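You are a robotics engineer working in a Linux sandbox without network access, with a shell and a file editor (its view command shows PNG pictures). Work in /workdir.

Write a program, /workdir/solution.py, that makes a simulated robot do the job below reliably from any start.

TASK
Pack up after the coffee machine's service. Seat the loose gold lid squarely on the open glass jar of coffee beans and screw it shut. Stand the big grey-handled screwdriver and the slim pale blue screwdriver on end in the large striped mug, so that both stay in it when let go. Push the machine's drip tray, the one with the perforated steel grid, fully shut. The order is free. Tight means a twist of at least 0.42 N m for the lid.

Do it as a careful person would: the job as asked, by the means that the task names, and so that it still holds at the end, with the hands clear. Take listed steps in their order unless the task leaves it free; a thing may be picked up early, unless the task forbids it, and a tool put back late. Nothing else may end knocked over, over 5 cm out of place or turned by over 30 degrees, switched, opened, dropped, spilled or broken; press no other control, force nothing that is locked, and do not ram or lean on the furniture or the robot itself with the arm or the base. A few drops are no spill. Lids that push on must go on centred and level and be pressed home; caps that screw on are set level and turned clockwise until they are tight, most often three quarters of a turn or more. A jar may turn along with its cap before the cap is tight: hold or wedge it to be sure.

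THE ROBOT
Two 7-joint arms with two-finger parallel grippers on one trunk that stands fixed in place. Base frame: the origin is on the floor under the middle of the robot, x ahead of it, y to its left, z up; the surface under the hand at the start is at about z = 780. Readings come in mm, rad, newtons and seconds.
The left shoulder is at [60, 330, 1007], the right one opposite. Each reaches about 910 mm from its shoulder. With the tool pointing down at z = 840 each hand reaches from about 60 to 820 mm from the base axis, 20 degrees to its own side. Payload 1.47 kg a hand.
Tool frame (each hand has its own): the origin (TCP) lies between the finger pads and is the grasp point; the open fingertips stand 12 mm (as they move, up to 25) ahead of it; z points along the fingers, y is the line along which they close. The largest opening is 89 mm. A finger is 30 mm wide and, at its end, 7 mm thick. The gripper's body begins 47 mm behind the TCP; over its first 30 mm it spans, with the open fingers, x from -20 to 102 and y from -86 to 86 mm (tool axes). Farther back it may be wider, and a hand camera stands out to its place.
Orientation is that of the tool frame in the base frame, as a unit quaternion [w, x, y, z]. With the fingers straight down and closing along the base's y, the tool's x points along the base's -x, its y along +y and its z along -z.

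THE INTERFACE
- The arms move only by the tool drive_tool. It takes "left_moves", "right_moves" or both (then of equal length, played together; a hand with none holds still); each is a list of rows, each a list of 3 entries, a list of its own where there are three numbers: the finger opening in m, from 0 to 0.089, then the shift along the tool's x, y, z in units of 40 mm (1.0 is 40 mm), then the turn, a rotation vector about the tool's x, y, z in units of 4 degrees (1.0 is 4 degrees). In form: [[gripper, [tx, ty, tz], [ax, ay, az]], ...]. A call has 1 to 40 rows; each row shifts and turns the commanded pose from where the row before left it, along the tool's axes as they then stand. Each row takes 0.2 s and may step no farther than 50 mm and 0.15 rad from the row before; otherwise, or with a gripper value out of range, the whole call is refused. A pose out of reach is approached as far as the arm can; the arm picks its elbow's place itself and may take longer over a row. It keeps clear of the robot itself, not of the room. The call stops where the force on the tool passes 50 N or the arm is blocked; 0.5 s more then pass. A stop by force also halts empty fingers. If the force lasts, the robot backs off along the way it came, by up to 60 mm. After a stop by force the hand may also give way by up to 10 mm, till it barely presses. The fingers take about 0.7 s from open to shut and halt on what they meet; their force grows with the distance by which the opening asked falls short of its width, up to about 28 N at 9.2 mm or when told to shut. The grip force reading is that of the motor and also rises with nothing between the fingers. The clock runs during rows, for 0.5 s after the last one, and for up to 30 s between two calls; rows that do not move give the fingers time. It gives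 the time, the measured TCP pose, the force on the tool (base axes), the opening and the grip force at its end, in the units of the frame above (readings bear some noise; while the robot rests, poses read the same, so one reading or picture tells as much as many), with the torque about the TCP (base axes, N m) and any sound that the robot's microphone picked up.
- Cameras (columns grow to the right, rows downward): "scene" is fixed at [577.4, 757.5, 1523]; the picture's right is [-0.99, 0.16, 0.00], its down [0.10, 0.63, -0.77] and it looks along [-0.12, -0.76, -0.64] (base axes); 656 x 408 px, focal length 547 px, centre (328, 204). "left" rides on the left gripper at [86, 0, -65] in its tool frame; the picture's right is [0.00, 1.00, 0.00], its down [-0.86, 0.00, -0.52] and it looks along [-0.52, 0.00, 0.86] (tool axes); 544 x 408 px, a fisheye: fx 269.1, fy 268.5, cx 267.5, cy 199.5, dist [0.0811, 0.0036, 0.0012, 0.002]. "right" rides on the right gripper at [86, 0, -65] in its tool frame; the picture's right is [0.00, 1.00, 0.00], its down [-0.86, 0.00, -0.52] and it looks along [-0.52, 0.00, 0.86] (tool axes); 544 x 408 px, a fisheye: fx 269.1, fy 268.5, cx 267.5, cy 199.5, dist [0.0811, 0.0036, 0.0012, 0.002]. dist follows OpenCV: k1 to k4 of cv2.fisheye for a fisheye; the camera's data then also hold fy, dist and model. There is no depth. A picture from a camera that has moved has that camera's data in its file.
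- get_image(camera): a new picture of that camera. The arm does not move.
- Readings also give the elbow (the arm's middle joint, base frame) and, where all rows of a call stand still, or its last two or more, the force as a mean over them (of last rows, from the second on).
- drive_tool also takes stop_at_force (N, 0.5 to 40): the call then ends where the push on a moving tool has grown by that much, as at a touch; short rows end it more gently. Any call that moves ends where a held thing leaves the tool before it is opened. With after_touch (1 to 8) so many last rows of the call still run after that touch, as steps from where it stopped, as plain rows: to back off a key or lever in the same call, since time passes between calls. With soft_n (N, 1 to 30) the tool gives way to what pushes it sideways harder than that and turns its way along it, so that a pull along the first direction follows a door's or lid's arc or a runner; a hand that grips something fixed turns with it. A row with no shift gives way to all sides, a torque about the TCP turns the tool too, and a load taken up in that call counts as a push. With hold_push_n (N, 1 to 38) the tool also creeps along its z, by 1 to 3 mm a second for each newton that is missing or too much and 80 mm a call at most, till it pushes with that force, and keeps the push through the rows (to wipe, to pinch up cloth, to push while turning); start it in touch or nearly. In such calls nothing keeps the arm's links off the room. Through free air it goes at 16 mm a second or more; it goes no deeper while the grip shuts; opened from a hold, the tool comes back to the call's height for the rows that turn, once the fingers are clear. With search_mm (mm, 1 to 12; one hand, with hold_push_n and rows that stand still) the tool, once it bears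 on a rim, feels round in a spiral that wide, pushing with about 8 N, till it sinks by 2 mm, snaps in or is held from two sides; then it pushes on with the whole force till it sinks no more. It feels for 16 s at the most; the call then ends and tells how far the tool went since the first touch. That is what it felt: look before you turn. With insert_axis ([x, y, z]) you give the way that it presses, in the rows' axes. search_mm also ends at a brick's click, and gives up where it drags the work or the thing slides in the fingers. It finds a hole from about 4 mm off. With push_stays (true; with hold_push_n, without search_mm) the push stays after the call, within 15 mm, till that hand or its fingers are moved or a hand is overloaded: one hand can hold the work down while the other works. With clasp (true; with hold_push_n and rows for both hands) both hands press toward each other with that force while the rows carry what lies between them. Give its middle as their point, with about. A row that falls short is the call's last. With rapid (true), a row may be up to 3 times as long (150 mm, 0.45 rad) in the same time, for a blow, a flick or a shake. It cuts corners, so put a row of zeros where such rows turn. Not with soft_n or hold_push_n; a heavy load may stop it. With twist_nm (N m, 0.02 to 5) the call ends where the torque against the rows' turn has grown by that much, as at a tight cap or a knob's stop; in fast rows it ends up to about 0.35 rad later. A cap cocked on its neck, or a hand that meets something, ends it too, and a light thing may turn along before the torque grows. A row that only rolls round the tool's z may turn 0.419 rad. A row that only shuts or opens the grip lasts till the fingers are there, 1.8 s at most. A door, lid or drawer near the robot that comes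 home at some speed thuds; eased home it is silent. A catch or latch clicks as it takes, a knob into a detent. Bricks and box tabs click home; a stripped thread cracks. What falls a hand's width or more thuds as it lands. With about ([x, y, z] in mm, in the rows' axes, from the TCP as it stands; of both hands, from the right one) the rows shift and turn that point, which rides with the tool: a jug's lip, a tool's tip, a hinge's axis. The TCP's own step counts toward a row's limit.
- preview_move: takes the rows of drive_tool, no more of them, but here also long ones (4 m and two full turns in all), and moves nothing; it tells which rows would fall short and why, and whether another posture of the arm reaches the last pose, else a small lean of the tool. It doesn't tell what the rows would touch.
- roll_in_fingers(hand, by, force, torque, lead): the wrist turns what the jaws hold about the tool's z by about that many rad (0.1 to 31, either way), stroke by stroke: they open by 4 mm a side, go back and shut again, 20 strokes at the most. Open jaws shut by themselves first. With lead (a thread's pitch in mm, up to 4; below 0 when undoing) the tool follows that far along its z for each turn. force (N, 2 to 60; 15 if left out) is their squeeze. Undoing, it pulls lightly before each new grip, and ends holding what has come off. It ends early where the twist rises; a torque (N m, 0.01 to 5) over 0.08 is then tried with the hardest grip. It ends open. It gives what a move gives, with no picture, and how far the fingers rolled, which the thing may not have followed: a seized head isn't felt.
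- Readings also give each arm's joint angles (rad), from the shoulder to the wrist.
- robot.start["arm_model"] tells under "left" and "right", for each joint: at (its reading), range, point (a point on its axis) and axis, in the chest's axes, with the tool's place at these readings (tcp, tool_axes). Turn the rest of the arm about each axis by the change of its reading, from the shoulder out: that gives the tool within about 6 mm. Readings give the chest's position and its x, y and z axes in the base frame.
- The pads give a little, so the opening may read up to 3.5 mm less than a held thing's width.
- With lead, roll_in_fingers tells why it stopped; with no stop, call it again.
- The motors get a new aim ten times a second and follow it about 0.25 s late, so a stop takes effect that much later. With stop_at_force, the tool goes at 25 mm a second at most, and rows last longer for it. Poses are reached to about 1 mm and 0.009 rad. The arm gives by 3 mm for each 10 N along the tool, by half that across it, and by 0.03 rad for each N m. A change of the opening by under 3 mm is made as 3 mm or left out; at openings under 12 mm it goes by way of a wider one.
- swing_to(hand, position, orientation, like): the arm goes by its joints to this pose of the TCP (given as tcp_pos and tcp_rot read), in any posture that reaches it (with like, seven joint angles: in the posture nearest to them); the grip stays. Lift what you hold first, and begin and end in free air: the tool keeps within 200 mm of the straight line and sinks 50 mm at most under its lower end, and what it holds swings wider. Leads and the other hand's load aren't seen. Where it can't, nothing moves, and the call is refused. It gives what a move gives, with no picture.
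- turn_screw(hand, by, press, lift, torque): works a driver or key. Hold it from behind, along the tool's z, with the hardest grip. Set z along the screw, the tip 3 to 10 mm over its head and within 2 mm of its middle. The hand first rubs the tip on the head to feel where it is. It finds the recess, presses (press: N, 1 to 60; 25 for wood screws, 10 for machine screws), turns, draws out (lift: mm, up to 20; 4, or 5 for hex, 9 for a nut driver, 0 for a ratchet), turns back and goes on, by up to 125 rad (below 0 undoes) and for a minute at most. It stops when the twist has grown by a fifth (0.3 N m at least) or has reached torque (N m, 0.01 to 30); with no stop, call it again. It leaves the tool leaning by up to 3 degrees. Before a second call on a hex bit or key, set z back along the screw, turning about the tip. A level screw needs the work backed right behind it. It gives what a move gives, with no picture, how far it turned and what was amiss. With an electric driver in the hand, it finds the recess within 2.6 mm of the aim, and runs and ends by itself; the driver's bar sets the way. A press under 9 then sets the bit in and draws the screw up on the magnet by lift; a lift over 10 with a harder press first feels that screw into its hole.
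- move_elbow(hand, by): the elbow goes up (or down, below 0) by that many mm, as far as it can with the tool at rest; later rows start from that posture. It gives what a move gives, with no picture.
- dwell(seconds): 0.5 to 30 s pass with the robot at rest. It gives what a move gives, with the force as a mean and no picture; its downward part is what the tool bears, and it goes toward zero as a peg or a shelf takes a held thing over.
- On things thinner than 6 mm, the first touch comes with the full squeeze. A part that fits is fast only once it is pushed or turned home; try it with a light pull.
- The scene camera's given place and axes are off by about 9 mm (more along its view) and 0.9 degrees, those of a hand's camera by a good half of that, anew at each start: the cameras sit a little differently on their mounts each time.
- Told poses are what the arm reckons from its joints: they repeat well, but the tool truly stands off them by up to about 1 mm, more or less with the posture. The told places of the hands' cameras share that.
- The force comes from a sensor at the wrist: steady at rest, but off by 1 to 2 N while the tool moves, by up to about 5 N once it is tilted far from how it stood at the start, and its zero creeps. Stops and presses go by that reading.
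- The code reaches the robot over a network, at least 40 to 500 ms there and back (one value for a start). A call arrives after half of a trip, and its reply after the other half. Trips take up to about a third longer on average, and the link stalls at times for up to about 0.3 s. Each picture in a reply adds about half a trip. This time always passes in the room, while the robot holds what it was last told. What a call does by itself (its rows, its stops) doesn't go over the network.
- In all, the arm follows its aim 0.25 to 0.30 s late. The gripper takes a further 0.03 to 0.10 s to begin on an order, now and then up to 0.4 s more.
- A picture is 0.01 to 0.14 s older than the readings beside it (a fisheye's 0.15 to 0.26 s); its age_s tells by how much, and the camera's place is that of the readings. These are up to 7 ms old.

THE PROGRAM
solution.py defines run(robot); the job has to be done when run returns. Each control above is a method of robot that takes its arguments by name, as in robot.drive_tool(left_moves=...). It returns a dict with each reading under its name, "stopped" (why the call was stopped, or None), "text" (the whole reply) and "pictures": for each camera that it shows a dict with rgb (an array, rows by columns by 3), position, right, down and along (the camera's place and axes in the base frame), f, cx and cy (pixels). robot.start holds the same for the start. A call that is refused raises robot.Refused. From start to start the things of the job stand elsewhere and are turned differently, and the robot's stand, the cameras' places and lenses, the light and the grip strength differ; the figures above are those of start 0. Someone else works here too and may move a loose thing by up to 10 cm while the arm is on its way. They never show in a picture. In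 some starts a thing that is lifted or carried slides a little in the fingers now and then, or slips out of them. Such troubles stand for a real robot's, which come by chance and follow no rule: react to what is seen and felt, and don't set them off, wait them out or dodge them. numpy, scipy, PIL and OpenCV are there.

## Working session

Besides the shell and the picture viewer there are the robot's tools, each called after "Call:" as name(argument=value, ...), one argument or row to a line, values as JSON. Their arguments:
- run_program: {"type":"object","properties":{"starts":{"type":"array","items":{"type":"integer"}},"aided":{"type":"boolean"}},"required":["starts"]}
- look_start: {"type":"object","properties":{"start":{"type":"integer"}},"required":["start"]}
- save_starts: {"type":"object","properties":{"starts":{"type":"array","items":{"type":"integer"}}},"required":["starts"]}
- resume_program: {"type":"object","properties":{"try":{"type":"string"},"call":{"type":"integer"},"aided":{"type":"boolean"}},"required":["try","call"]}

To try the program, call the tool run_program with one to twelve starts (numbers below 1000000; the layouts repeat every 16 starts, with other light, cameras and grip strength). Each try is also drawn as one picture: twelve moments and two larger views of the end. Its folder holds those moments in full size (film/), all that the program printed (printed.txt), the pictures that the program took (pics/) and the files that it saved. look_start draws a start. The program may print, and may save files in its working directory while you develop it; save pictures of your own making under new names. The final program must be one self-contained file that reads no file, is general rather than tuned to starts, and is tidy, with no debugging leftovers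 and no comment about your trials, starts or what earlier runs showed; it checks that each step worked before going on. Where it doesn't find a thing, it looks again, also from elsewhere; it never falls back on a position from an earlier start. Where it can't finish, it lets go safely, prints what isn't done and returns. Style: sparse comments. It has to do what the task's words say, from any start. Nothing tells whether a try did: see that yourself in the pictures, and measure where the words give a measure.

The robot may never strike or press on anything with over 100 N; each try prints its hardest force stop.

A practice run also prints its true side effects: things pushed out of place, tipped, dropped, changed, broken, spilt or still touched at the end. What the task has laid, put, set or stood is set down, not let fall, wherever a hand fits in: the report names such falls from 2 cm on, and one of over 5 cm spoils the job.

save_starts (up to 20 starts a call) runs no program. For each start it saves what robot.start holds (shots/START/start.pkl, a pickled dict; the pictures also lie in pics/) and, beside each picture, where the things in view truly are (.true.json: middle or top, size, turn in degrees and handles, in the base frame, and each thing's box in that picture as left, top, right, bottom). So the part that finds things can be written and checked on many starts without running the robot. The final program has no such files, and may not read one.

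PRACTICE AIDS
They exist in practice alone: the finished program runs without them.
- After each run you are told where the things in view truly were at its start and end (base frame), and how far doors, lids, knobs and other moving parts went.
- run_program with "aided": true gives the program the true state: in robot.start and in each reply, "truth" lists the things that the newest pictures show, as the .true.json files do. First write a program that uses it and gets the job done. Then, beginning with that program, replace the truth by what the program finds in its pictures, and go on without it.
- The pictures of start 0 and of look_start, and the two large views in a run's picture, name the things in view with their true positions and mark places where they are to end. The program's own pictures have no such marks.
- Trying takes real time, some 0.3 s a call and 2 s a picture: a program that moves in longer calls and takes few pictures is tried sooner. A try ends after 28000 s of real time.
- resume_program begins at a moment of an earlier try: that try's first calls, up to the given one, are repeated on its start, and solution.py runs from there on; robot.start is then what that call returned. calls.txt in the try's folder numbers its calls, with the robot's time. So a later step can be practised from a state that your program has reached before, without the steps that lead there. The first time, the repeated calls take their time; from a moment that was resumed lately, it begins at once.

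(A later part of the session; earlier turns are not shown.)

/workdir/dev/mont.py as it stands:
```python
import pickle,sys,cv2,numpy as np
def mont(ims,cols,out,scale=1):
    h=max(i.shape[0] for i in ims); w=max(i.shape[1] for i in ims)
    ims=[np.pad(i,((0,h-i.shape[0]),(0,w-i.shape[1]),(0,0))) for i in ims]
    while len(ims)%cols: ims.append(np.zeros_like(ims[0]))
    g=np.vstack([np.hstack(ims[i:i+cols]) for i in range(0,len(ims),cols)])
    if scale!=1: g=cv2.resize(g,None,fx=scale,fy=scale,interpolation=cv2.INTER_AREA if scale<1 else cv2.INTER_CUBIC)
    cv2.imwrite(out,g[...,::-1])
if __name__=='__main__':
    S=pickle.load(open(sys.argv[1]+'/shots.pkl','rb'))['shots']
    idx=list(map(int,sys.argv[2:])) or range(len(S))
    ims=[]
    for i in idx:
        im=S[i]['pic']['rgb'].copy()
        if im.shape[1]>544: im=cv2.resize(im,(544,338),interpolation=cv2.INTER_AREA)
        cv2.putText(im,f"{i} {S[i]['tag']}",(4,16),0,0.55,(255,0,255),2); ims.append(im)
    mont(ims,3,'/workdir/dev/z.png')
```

```bash
cd /workdir && sed -n 1204,1300p solution.py && sed -n 1450,1495p solution.py && python3 - <<'E'
import sys,glob,cv2,numpy as np
sys.path.insert(0,'dev')
from mont import mont
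fs=sorted(glob.glob('runs/03[45]_*/film/11_*.png'))
ims=[]
for f in fs:
    im=cv2.imread(f)[...,::-1].copy()
    cv2.putText(im,f.split('/')[1][4:],(6,20),0,0.6,(255,0,255),2)
    ims.append(im)
print(len(ims),ims[0].shape)
mont(ims[:8],3,'dev/end_a.png',1)
mont(ims[8:],3,'dev/end_b.png',1)
E
```

```text
        left.grip(OPEN)
        self.held, self.lid_turned, self.lid_askew, self.lid_fell = None, 0.0, False, False

    def lid_on_jar(self):
        """The middle of the lid's top, which has to sit level and low on the jar."""
        view = self.look(self.left)
        top = find_seated_lid([view], self.room.seen[JAR], 16)
        if top is not None:
            fine, normal, score = fit_lid(view, top, UP, [1.2, 1.2, 1.5, 2, 2], 3)
            if score > 0.45 and fine[2] < top[2] + 4 and normal[2] > np.cos(np.radians(5)):
                return at_height(fine, top[2])
        self.lid_askew = self.lid_turned == 0
        raise Trouble("the lid does not sit squarely on the jar")

    def revisit_lid(self):
        """After a setback: look whether the lid is on the jar, and lift it off if it sits askew."""
        left, jar = self.left, self.locate(JAR)
        left.gap = OPEN
        self.travel(left, (at_height(jar, BENCH + 250), tool_axes(self.stroke_range(jar)[0])))
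        top = find_seated_lid([self.look(left)], jar, 130)
        if top is None:
            self.lid_turned = None
            return
        self.room.seen[JAR] = at_height(top, jar[2])
        left.move(top + 45 * UP)
        if self.lid_askew:
            self.lift_lid(top)
            self.held = self.held._replace(origin=(self.lid_home + 5.5 * UP, self.held.origin[1]))

    def clasp_lid(self, top, azimuth):
        """Grip the lid on the jar; the twist that the wrist reads without load."""
        left = self.left
        left.settle(top + (5.5 - LID_PITCH * min(self.lid_turned, 300) / 360) * UP, tool_axes(azimuth))
        rest = left.read("ft_torque")[2]
        if abs(left.grip(0) - 2 * LID_RADIUS) > 4:
            raise Trouble("the fingers did not get the lid")
        return rest

    def twist(self, top, start, end):
        """Screw the lid down stroke by stroke until it resists with the full torque."""
        left, snug = self.left, False
        for _ in range(10):
            rest = self.clasp_lid(top, start)
            if not snug:
                snug = not left.drive(thread(start - end), twist_nm=0.2)
            while snug and wrap(bearing(left.R[:, 0]) - end) > 0 and left.read("ft_torque")[2] - rest < TIGHT:
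                left.drive([(np.zeros(3), [0, 0, np.radians(2.5)]), STILL, STILL])
            self.lid_turned += wrap(start - bearing(left.pose()[1][:, 0]))
            tight = left.read("ft_torque")[2] - rest >= TIGHT
            left.grip(82)
            if tight:
                return
        raise Trouble("the lid turns without getting tight")

    def untwist(self, top, start, end):
        while self.lid_turned > -30:
            self.clasp_lid(top, end)
            self.left.drive(thread(end - start))
            self.left.grip(82)
            self.lid_turned -= start - end
        self.lid_turned, self.lid_askew = 0.0, True

    def screw_lid(self):
        left, right, jar = self.left, self.right, self.room.seen[JAR]
        start, end = self.stroke_range(jar)
        left.gap = OPEN
        left.move(at_height(jar, BENCH + LID_SEATED + 8), tool_axes(start))
        standby, before, (p, R) = self.holding_route(self.lid_on_jar())
        right.swing(*standby, LEVEL)
        try:
            right.move(*before)
            right.settle(p - 50 * R[:, 2], R)
            if right.feel(p, 5) or abs(right.grip(0) - 2 * JAR_RADIUS) > 6:
                raise Trouble("the right hand did not get round the jar")
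            top = self.lid_on_jar()
            self.twist(top, start, end)
            if self.lid_turned < 150:
                self.untwist(top, start, end)
                raise Trouble("the lid jammed before it was down")
        finally:
            left.grip(OPEN)
            right.grip(OPEN)
            right.move(*before, stride=15)
            right.move(*standby)
            right.swing(PARK["right"], tool_axes(180), HANGING)
        self.rise()

    def close_jar(self):
        if not self.held and (self.lid_turned is not None or self.lid_fell):
            self.revisit_lid()
        if self.lid_turned is None:
            self.fetch_lid()
            self.seat_lid()
        self.screw_lid()

    # ---- the screwdrivers


    # ---- the whole

    def attempt(self, step, *arguments):
        try:
            step(*arguments)
            return True
        except (Trouble, self.robot.Refused) as trouble:
            print(f"setback: {trouble}")
            return False

    def start_afresh(self):
        """Lay down what is held and survey the bench again; what does not show keeps its last place."""
        if self.held:
            self.put_back()
        known = dict(self.room.seen)
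        try:
            self.survey(*(name for name in known if self.lid_turned is None or name not in (LID, JAR)))
        finally:
            self.room.seen = {**known, **self.room.seen}

    def persist(self, tries, step, *arguments):
        """Try a step until it works; True if it did."""
        for failures in range(1, tries + 1):
            if self.attempt(step, *arguments):
                return True
            self.attempt(self.back_off)
            if failures % 2 == 0:
                self.attempt(self.start_afresh)
        return False


def run(robot):
    job = Job(robot)
    undone = []
    if not job.persist(4, job.shut_tray):
        undone.append("the drip tray is not shut")
    job.persist(2, job.survey, LID, JAR, MUG, BLUE.name, GREY.name)
    if not job.persist(8, job.close_jar):
        undone.append("the jar is not screwed shut")
    for driver in (BLUE, GREY) * 2:
        job.persist(4, job.stand_driver, driver)
    for driver in (BLUE, GREY):
        if driver.name not in job.room.stood or driver.name in job.doubtful:
            undone.append(f"the {driver.name} was not seen standing in the mug")
    print("not done: " + "; ".join(undone) if undone else "all done")
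16 (400, 640, 3)
```

View /workdir/dev/end_a.png

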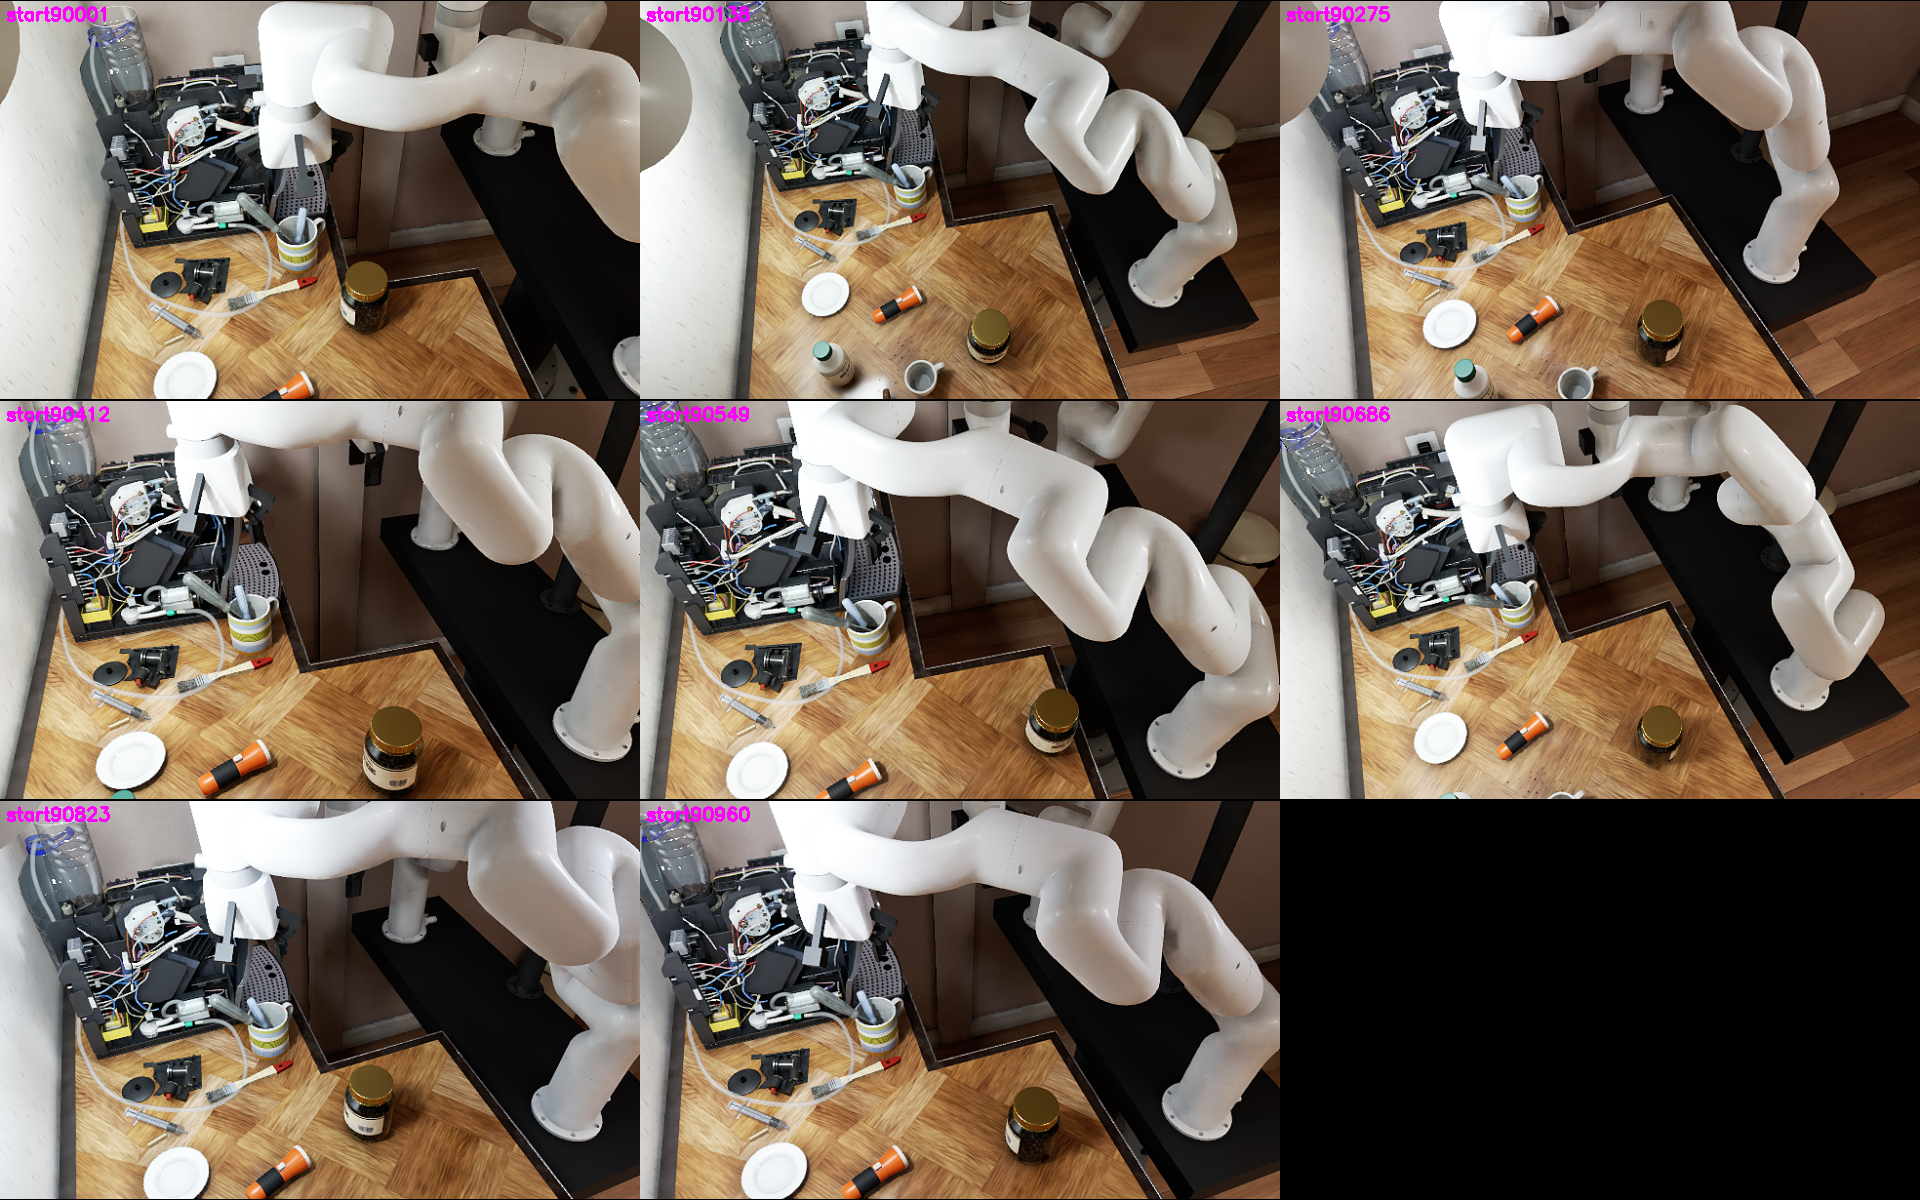

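View /workdir/dev/end_b.png

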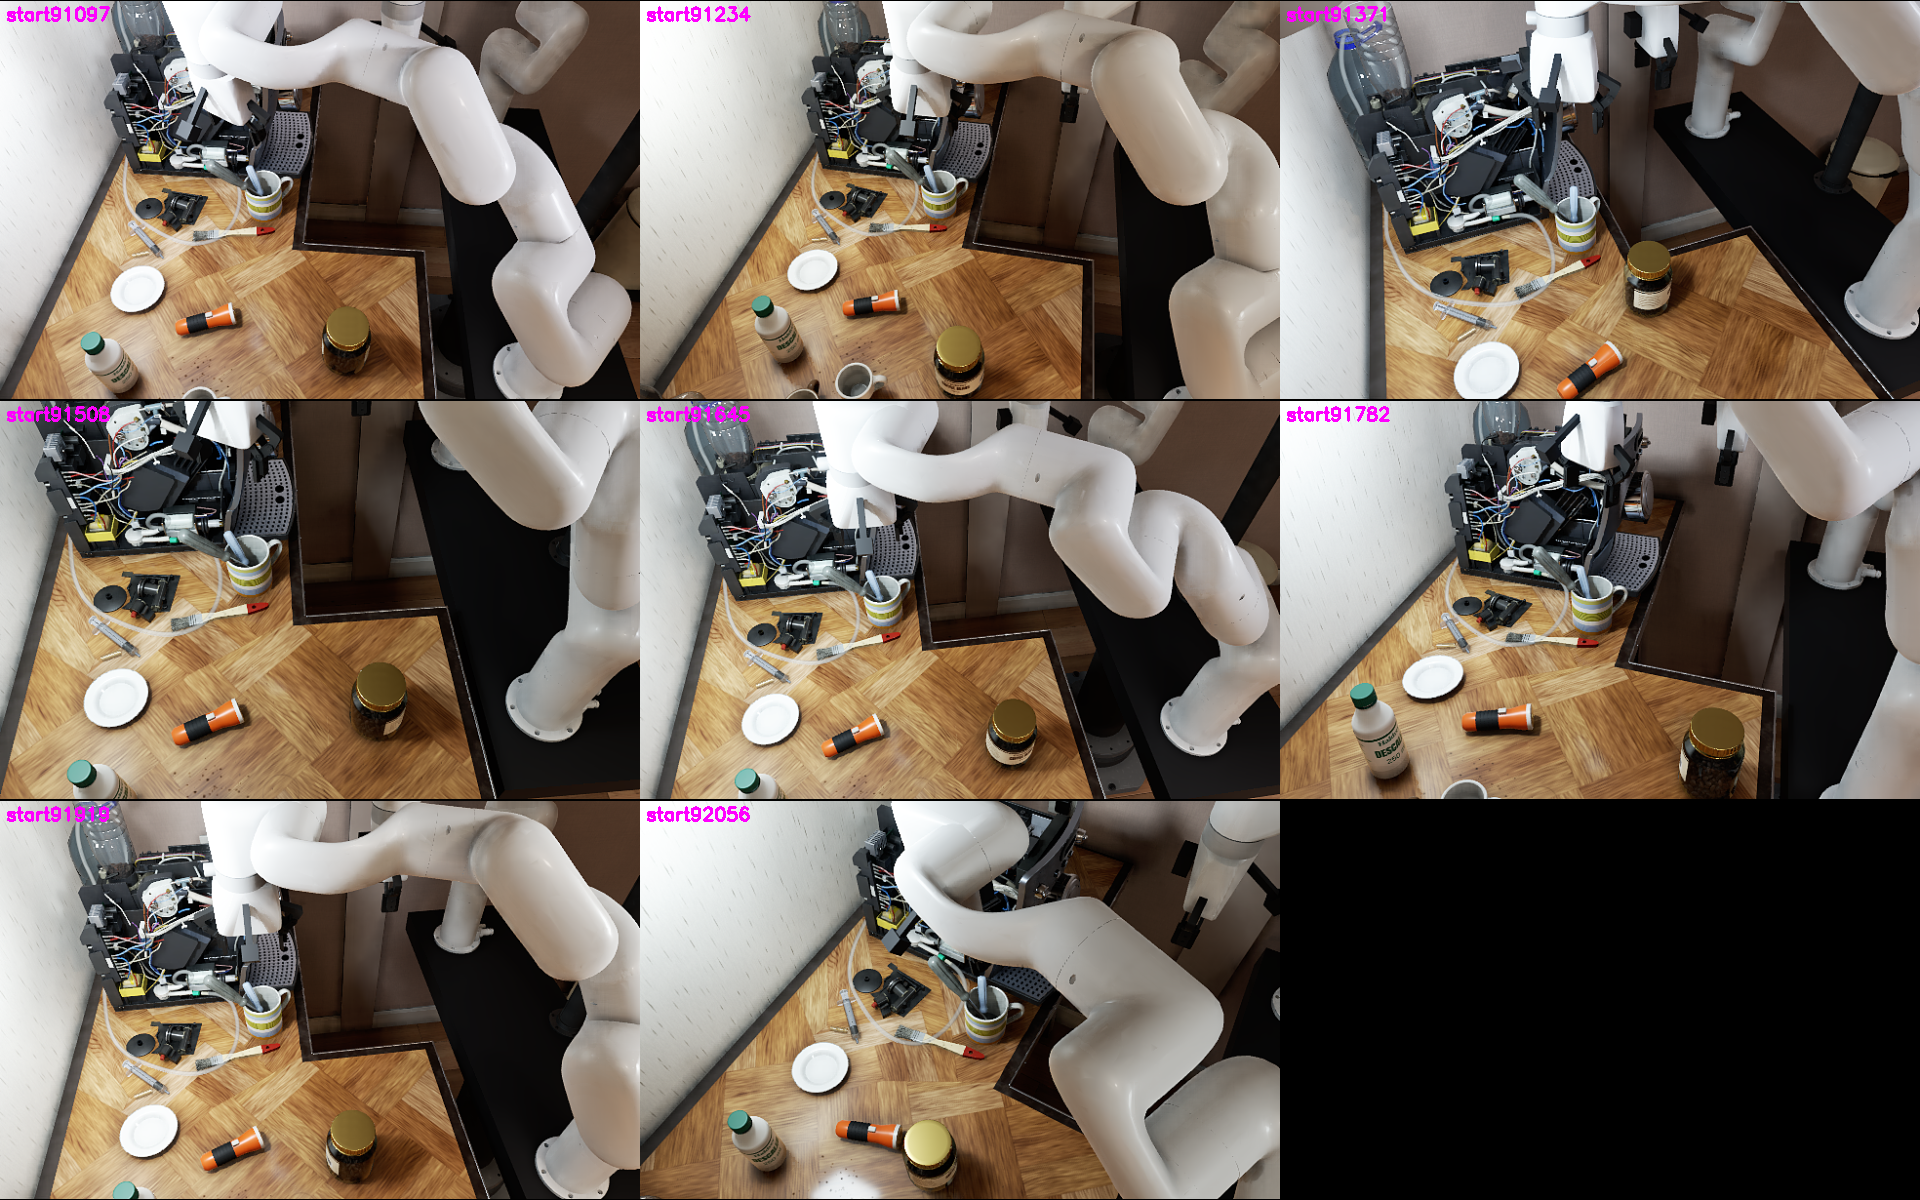

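View /workdir/runs/035_start91371/film.png

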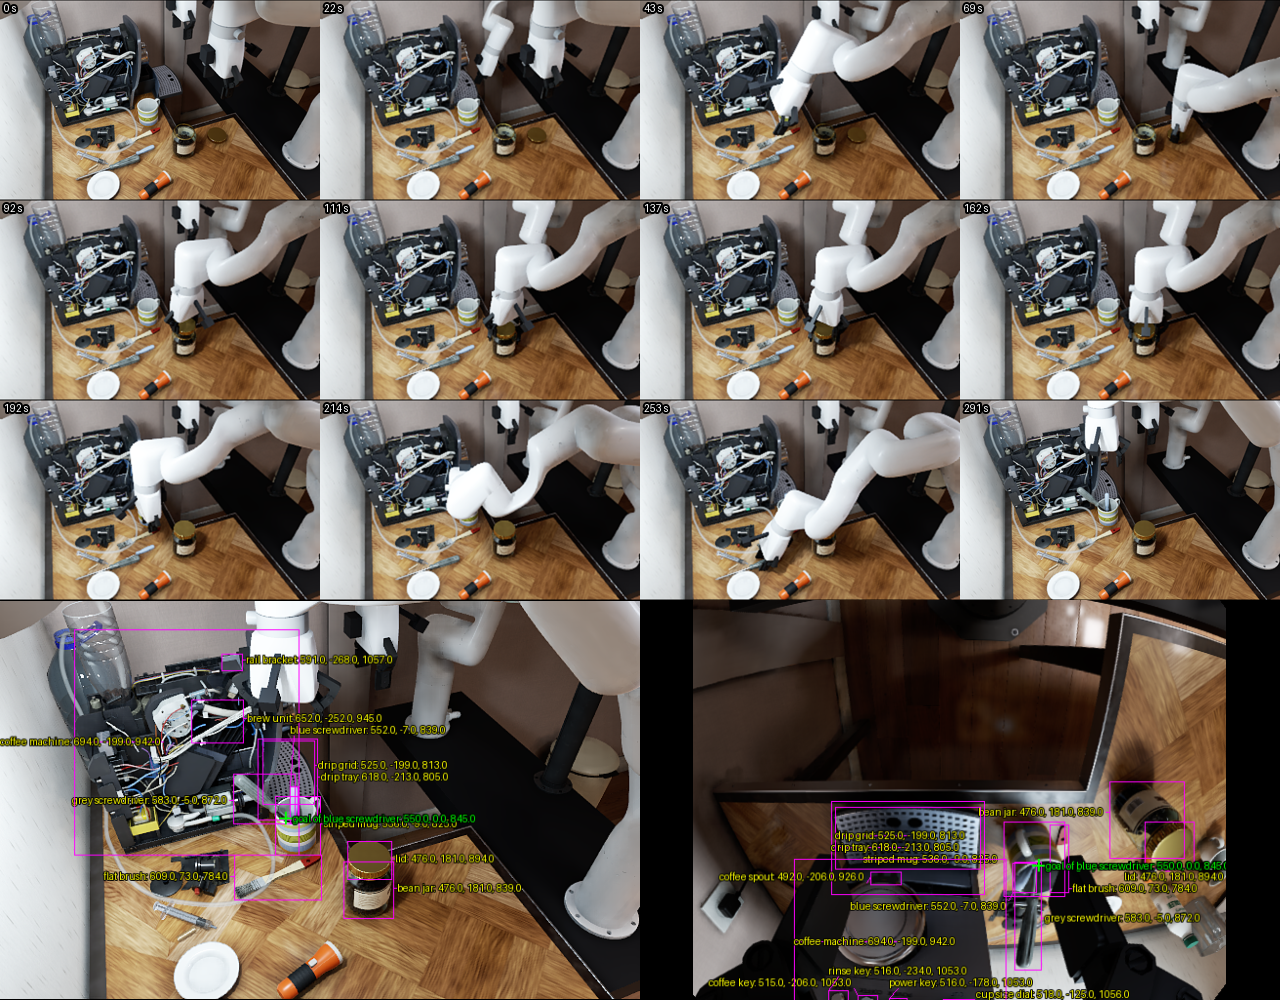

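```bash
cd /workdir && md5sum solution.py runs/03[45]_*/solution.py | cut -c1-32 | sort | uniq -c; grep -n "open(\|truth\|dbg\|pickle\|imwrite" solution.py; grep -n "#" solution.py | head -40; sed -n 1,24p solution.py
```

```text
     17 dce9f5dc6fe7d4cbcc64000ccf08bba5
70:# ---------------------------------------------------------------- arms
242:# ---------------------------------------------------------------- the gripper's shape
267:# ---------------------------------------------------------------- pictures
414:# ---------------------------------------------------------------- what the things look like
422:# profile: (distance from the butt, radius); neck: where the handle ends; grip: where it is taken
490:# Each of the following takes many poses of a thing and gives evidence for each of them.
598:# ---------------------------------------------------------------- finding them
734:    # where the tip stands, and where the handle passes the height of rise; the shaft has to rest on the rim
746:# ---------------------------------------------------------------- keeping clear
748:# Boxes round the machine's body, spout and tray, from the foot of the shut tray's front.
795:            # the handle may point any way, so its reach counts for less
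822:# ---------------------------------------------------------------- the job
826:# x, y, azimuth and tilt of the left hand's looks over the bench
828:# postures of the right arm: hand down; hand level, wrist clear of the bench; hand facing the left one
835:# parts: clouds of points on the thing; point, axis: the lid's top or the butt; all in the tool frame
872:    # ---- moving and looking
1009:    # ---- the drip tray
1055:    # ---- the jar
1299:    # ---- the screwdrivers
1451:    # ---- the whole
"""Pack up after the coffee machine's service: shut the tray, close the jar, mug the drivers.

Lengths are in mm and, unless said otherwise, in the base frame.
"""
from collections import namedtuple
from functools import partial
from itertools import combinations

import cv2
import numpy as np
from scipy.optimize import least_squares
from scipy.spatial.transform import Rotation

UP = np.array([0.0, 0.0, 1.0])
STILL = (np.zeros(3), np.zeros(3))
BENCH = 780.0
OPEN = 89.0


class Trouble(Exception):
    """A step did not work out."""


def unit(v):
```

```bash
cd /workdir && ls start0/pics; grep -il goal -r start0 shots 2>/dev/null | head; python3 - <<'E'
import cv2
im=cv2.imread('/workdir/start0/pics/000_scene.png'); print(im.shape)
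cv2.imwrite('/workdir/dev/z.png',cv2.resize(im,None,fx=2.5,fy=2.5,interpolation=cv2.INTER_CUBIC))
E
```

```text
000_left.json
000_left.png
000_right.json
000_right.png
000_scene.json
000_scene.png
shots/7071/start.pkl
shots/6144/start.pkl
shots/6000/start.pkl
shots/5/start.pkl
shots/7058/start.pkl
shots/7085/start.pkl
shots/7001/start.pkl
shots/7095/start.pkl
shots/10/pics/000_left.png
shots/7004/start.pkl
(408, 656, 3)
```

View /workdir/dev/z.png

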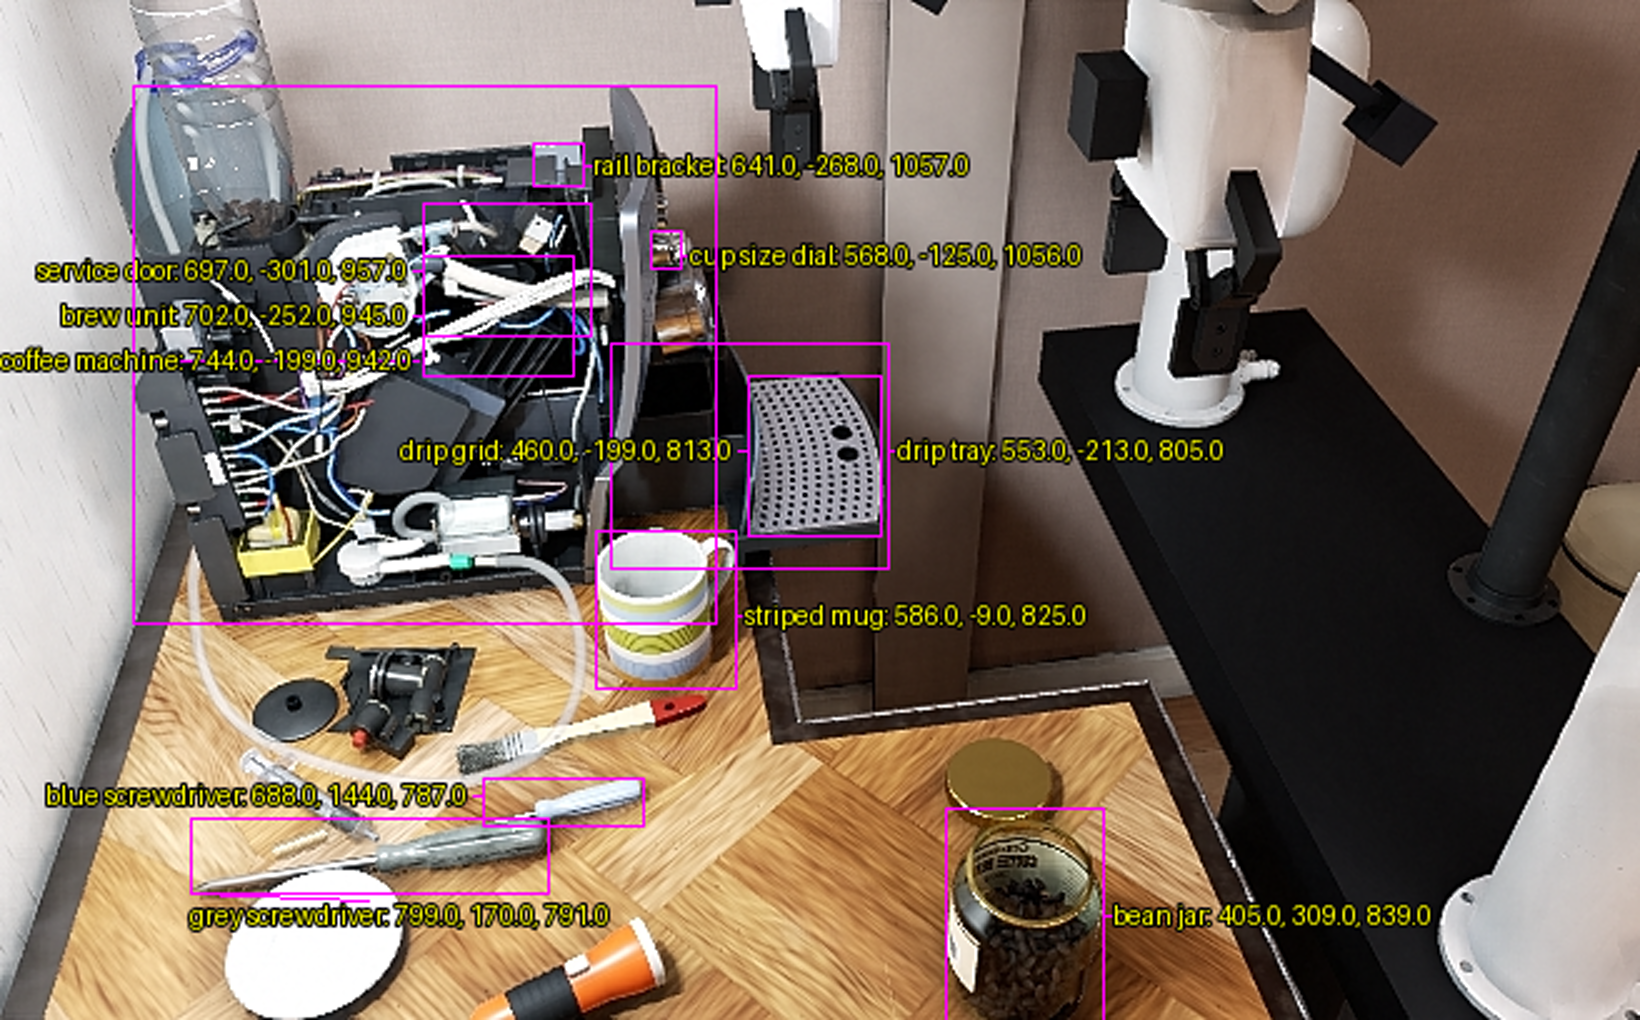

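```bash
cd /workdir && python3 - <<'E'
import glob,cv2,numpy as np,sys
sys.path.insert(0,'dev')
from mont import mont
fs=sorted(glob.glob('runs/0*/film.png'))
ims=[];seen=[]
for f in fs:
    im=cv2.imread(f)[600:,:,::-1].astype(int)
    g=(im[...,1]>200)&(im[...,0]<90)&(im[...,2]<110)
    for half in (0,1):
        m=g[:,half*640:(half+1)*640].astype(np.uint8)
        d=cv2.dilate(m,np.ones((1,25),np.uint8))
        n,l,st,_=cv2.connectedComponentsWithStats(d)
        big=[s for s in st[1:] if s[2]>120]
        for s in big:
            x,y,w,h=s[:4]
            c=im[max(0,y-3):y+h+3,half*640+x:half*640+x+w].astype(np.uint8)
            seen.append((f,len(big),c))
print(len(seen), sum(1 for s in seen if s[1]>1))
sel=[s for s in seen if s[1]>1][:20]+seen[::max(1,len(seen)//40)]
mont([s[2][:30,:330] for s in sel],3,'dev/z.png',1.7)
E
```

```text
24 0
```

View /workdir/dev/z.png

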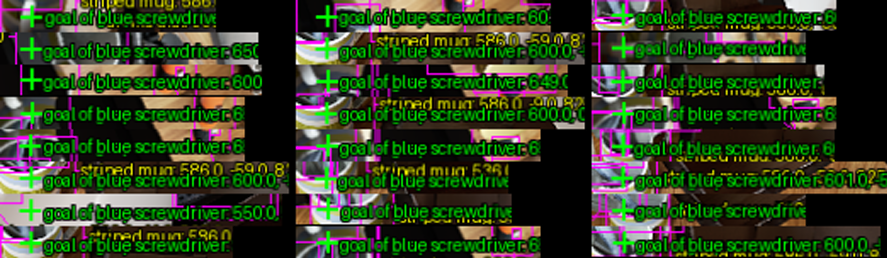

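```bash
cd /workdir && tail -n 2 runs/035_start91234/calls.txt runs/035_start91371/calls.txt && cat > solution.py <<'E'
def run(robot):
    robot.dwell(seconds=30)
    robot.dwell(seconds=30)
E
```

```text
==> runs/035_start91234/calls.txt <==
135 260.4 s drive_tool
136 260.4 s get_image

==> runs/035_start91371/calls.txt <==
132 290.0 s drive_tool
133 290.3 s get_image
```

Call:
resume_program(
  try="035_start91234",
  call=136,
)

```text
start 91234: the program ran to its end; ended at 322 s after 2 calls; force stops 0; side effects: none; picture: runs/036_start91234/film.png
truly, at the start (base frame, mm): bean jar middle [473.0, 342.0, 839.0], turned -176.0 degrees; grey screwdriver middle [799.0, 120.0, 791.0], turned -178.0 degrees; striped mug middle [586.0, -59.0, 825.0], turned -149.0 degrees; blue screwdriver middle [688.0, 94.0, 787.0], turned -172.0 degrees; drip tray middle [553.0, -263.0, 805.0], slid to 115.0 (shut 0.0, open 230.0); cup size dial middle [568.0, -175.0, 1056.0], turned to 0.0 degrees (shut 0.0, open 120.0); power key middle [566.0, -228.0, 1053.0], slid to -0.0 (shut 0.0, open 2.0); coffee key middle [565.0, -256.0, 1053.0], slid to -0.0 (shut 0.0, open 2.0); rinse key middle [566.0, -284.0, 1053.0], slid to -0.0 (shut 0.0, open 2.0); coffee spout middle [542.0, -256.0, 927.0], slid to 0.0 (shut 0.0, open 12.0); aroma dial middle [568.0, -335.0, 1053.0], turned to 0.0 degrees (shut 0.0, open 120.0); drip grid middle [460.0, -249.0, 813.0], turned 180.0 degrees; rail bracket middle [641.0, -318.0, 1057.0], slid to 0.0 (shut 0.0, open 8.0); grounds box middle [590.0, -274.0, 833.0], turned 180.0 degrees; lid middle [380.0, 120.0, 787.0], turned 180.0 degrees; coffee puck middle [616.0, -247.0, 796.0], turned 180.0 degrees
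truly, at the end (base frame, mm): bean jar middle [475.0, 343.0, 839.0], turned -178.0 degrees; grey screwdriver middle [630.0, -34.0, 874.0], turned 8.0 degrees; striped mug middle [586.0, -59.0, 825.0], turned -149.0 degrees; blue screwdriver middle [607.0, -49.0, 838.0], turned -46.0 degrees; drip tray middle [668.0, -263.0, 805.0], slid to -0.0 (shut 0.0, open 230.0); cup size dial middle [568.0, -175.0, 1056.0], turned to 0.0 degrees (shut 0.0, open 120.0); flat brush middle [659.0, 23.0, 784.0], turned -170.0 degrees; rail bracket middle [641.0, -318.0, 1057.0], slid to 0.0 (shut 0.0, open 8.0); coffee machine middle [744.0, -249.0, 942.0], turned 180.0 degrees; old outlet valve middle [796.0, -34.0, 798.0], turned 180.0 degrees; brew unit middle [702.0, -302.0, 945.0], turned 180.0 degrees; torch switch middle [663.0, 235.0, 816.0], slid to -0.0 (shut 0.0, open 6.0); drip grid middle [575.0, -249.0, 813.0], turned 180.0 degrees; pocket torch middle [672.0, 239.0, 797.0], turned 20.0 degrees; syringe middle [833.0, 67.0, 788.0], turned -41.0 degrees; service door middle [697.0, -351.0, 957.0], turned to 0.0 degrees (shut 0.0, open 100.0)
truly, parts that move: drip tray slides from 0 (shut) to 230 (open) mm: 115 at the start, -0 to 115 on the way, -0 at the end; cup size dial turns from 0 (shut) to 120 (open) degrees: 0 at the start, 0 to 0 on the way, 0 at the end; power key slides from 0 (shut) to 2 (open) mm: -0 at the start, -0 to -0 on the way, -0 at the end; coffee key slides from 0 (shut) to 2 (open) mm: -0 at the start, -0 to -0 on the way, -0 at the end; rinse key slides from 0 (shut) to 2 (open) mm: -0 at the start, -0 to -0 on the way, -0 at the end; coffee spout slides from 0 (shut) to 12 (open) mm: 0 at the start, 0 to 0.1 on the way, 0.1 at the end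; aroma dial turns from 0 (shut) to 120 (open) degrees: 0 at the start, 0 to 0 on the way, 0 at the end; rail bracket slides from 0 (shut) to 8 (open) mm: 0 at the start, 0 to 0 on the way, 0 at the end
```

Call:
resume_program(
  try="035_start91371",
  call=133,
)

```text
start 91371: the program ran to its end; ended at 352 s after 2 calls; force stops 0; side effects: none; picture: runs/037_start91371/film.png
truly, at the start (base frame, mm): bean jar middle [475.0, 180.0, 839.0], turned -115.0 degrees; grey screwdriver middle [749.0, 170.0, 791.0], turned -178.0 degrees; striped mug middle [536.0, -9.0, 825.0], turned -149.0 degrees; blue screwdriver middle [638.0, 144.0, 787.0], turned -172.0 degrees; drip tray middle [503.0, -212.0, 805.0], slid to 115.0 (shut 0.0, open 230.0); cup size dial middle [518.0, -125.0, 1056.0], turned to 0.0 degrees (shut 0.0, open 120.0); power key middle [516.0, -178.0, 1053.0], slid to -0.0 (shut 0.0, open 2.0); coffee key middle [515.0, -206.0, 1053.0], slid to -0.0 (shut 0.0, open 2.0); coffee spout middle [492.0, -206.0, 927.0], slid to 0.0 (shut 0.0, open 12.0); aroma dial middle [518.0, -285.0, 1053.0], turned to 0.0 degrees (shut 0.0, open 120.0); rail bracket middle [591.0, -268.0, 1057.0], slid to 0.0 (shut 0.0, open 8.0); lid middle [330.0, 170.0, 787.0], turned 180.0 degrees; drip grid middle [410.0, -199.0, 813.0], turned 180.0 degrees; torch switch middle [613.0, 285.0, 816.0], slid to -0.0 (shut 0.0, open 6.0); grounds box middle [540.0, -224.0, 833.0], turned 180.0 degrees; brew unit middle [652.0, -252.0, 945.0], turned 180.0 degrees
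truly, at the end (base frame, mm): bean jar middle [476.0, 181.0, 839.0], turned -115.0 degrees; grey screwdriver middle [583.0, -5.0, 872.0], turned -18.0 degrees; striped mug middle [536.0, -9.0, 825.0], turned -149.0 degrees; blue screwdriver middle [552.0, -7.0, 839.0], turned -111.0 degrees; drip tray middle [618.0, -213.0, 805.0], slid to -0.0 (shut 0.0, open 230.0); cup size dial middle [518.0, -125.0, 1056.0], turned to 0.0 degrees (shut 0.0, open 120.0); power key middle [516.0, -178.0, 1053.0], slid to -0.0 (shut 0.0, open 2.0); coffee key middle [515.0, -206.0, 1053.0], slid to -0.0 (shut 0.0, open 2.0); rinse key middle [516.0, -234.0, 1053.0], slid to -0.0 (shut 0.0, open 2.0); coffee spout middle [492.0, -206.0, 926.0], slid to 0.1 (shut 0.0, open 12.0); lid middle [476.0, 181.0, 894.0], turned -111.0 degrees; rail bracket middle [591.0, -268.0, 1057.0], slid to 0.0 (shut 0.0, open 8.0); coffee machine middle [694.0, -199.0, 942.0], turned 180.0 degrees; brew unit middle [652.0, -252.0, 945.0], turned 180.0 degrees; flat brush middle [609.0, 73.0, 784.0], turned -170.0 degrees; drip grid middle [525.0, -199.0, 813.0], turned 180.0 degrees
truly, parts that move: drip tray slides from 0 (shut) to 230 (open) mm: 115 at the start, -0 to 115 on the way, -0 at the end; cup size dial turns from 0 (shut) to 120 (open) degrees: 0 at the start, 0 to 0 on the way, 0 at the end; power key slides from 0 (shut) to 2 (open) mm: -0 at the start, -0 to -0 on the way, -0 at the end; coffee key slides from 0 (shut) to 2 (open) mm: -0 at the start, -0 to -0 on the way, -0 at the end; coffee spout slides from 0 (shut) to 12 (open) mm: 0 at the start, 0 to 0.1 on the way, 0.1 at the end; aroma dial turns from 0 (shut) to 120 (open) degrees: 0 at the start, 0 to 0 on the way, 0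 at the end; rail bracket slides from 0 (shut) to 8 (open) mm: 0 at the start, 0 to 0 on the way, 0 at the end; torch switch slides from 0 (shut) to 6 (open) mm: -0 at the start, -0 to -0 on the way, -0 at the end
```

```bash
cd /workdir && cp dev/final_v2.py solution.py && md5sum solution.py
```

```text
dce9f5dc6fe7d4cbcc64000ccf08bba5  solution.py
```

```bash
cd /workdir && cmp solution.py runs/035_start92056/solution.py && python3 -c "import solution; print('identical, imports, run:', callable(solution.run))" && wc -l solution.py
```

```text
identical, imports, run: True
1495 solution.py
```

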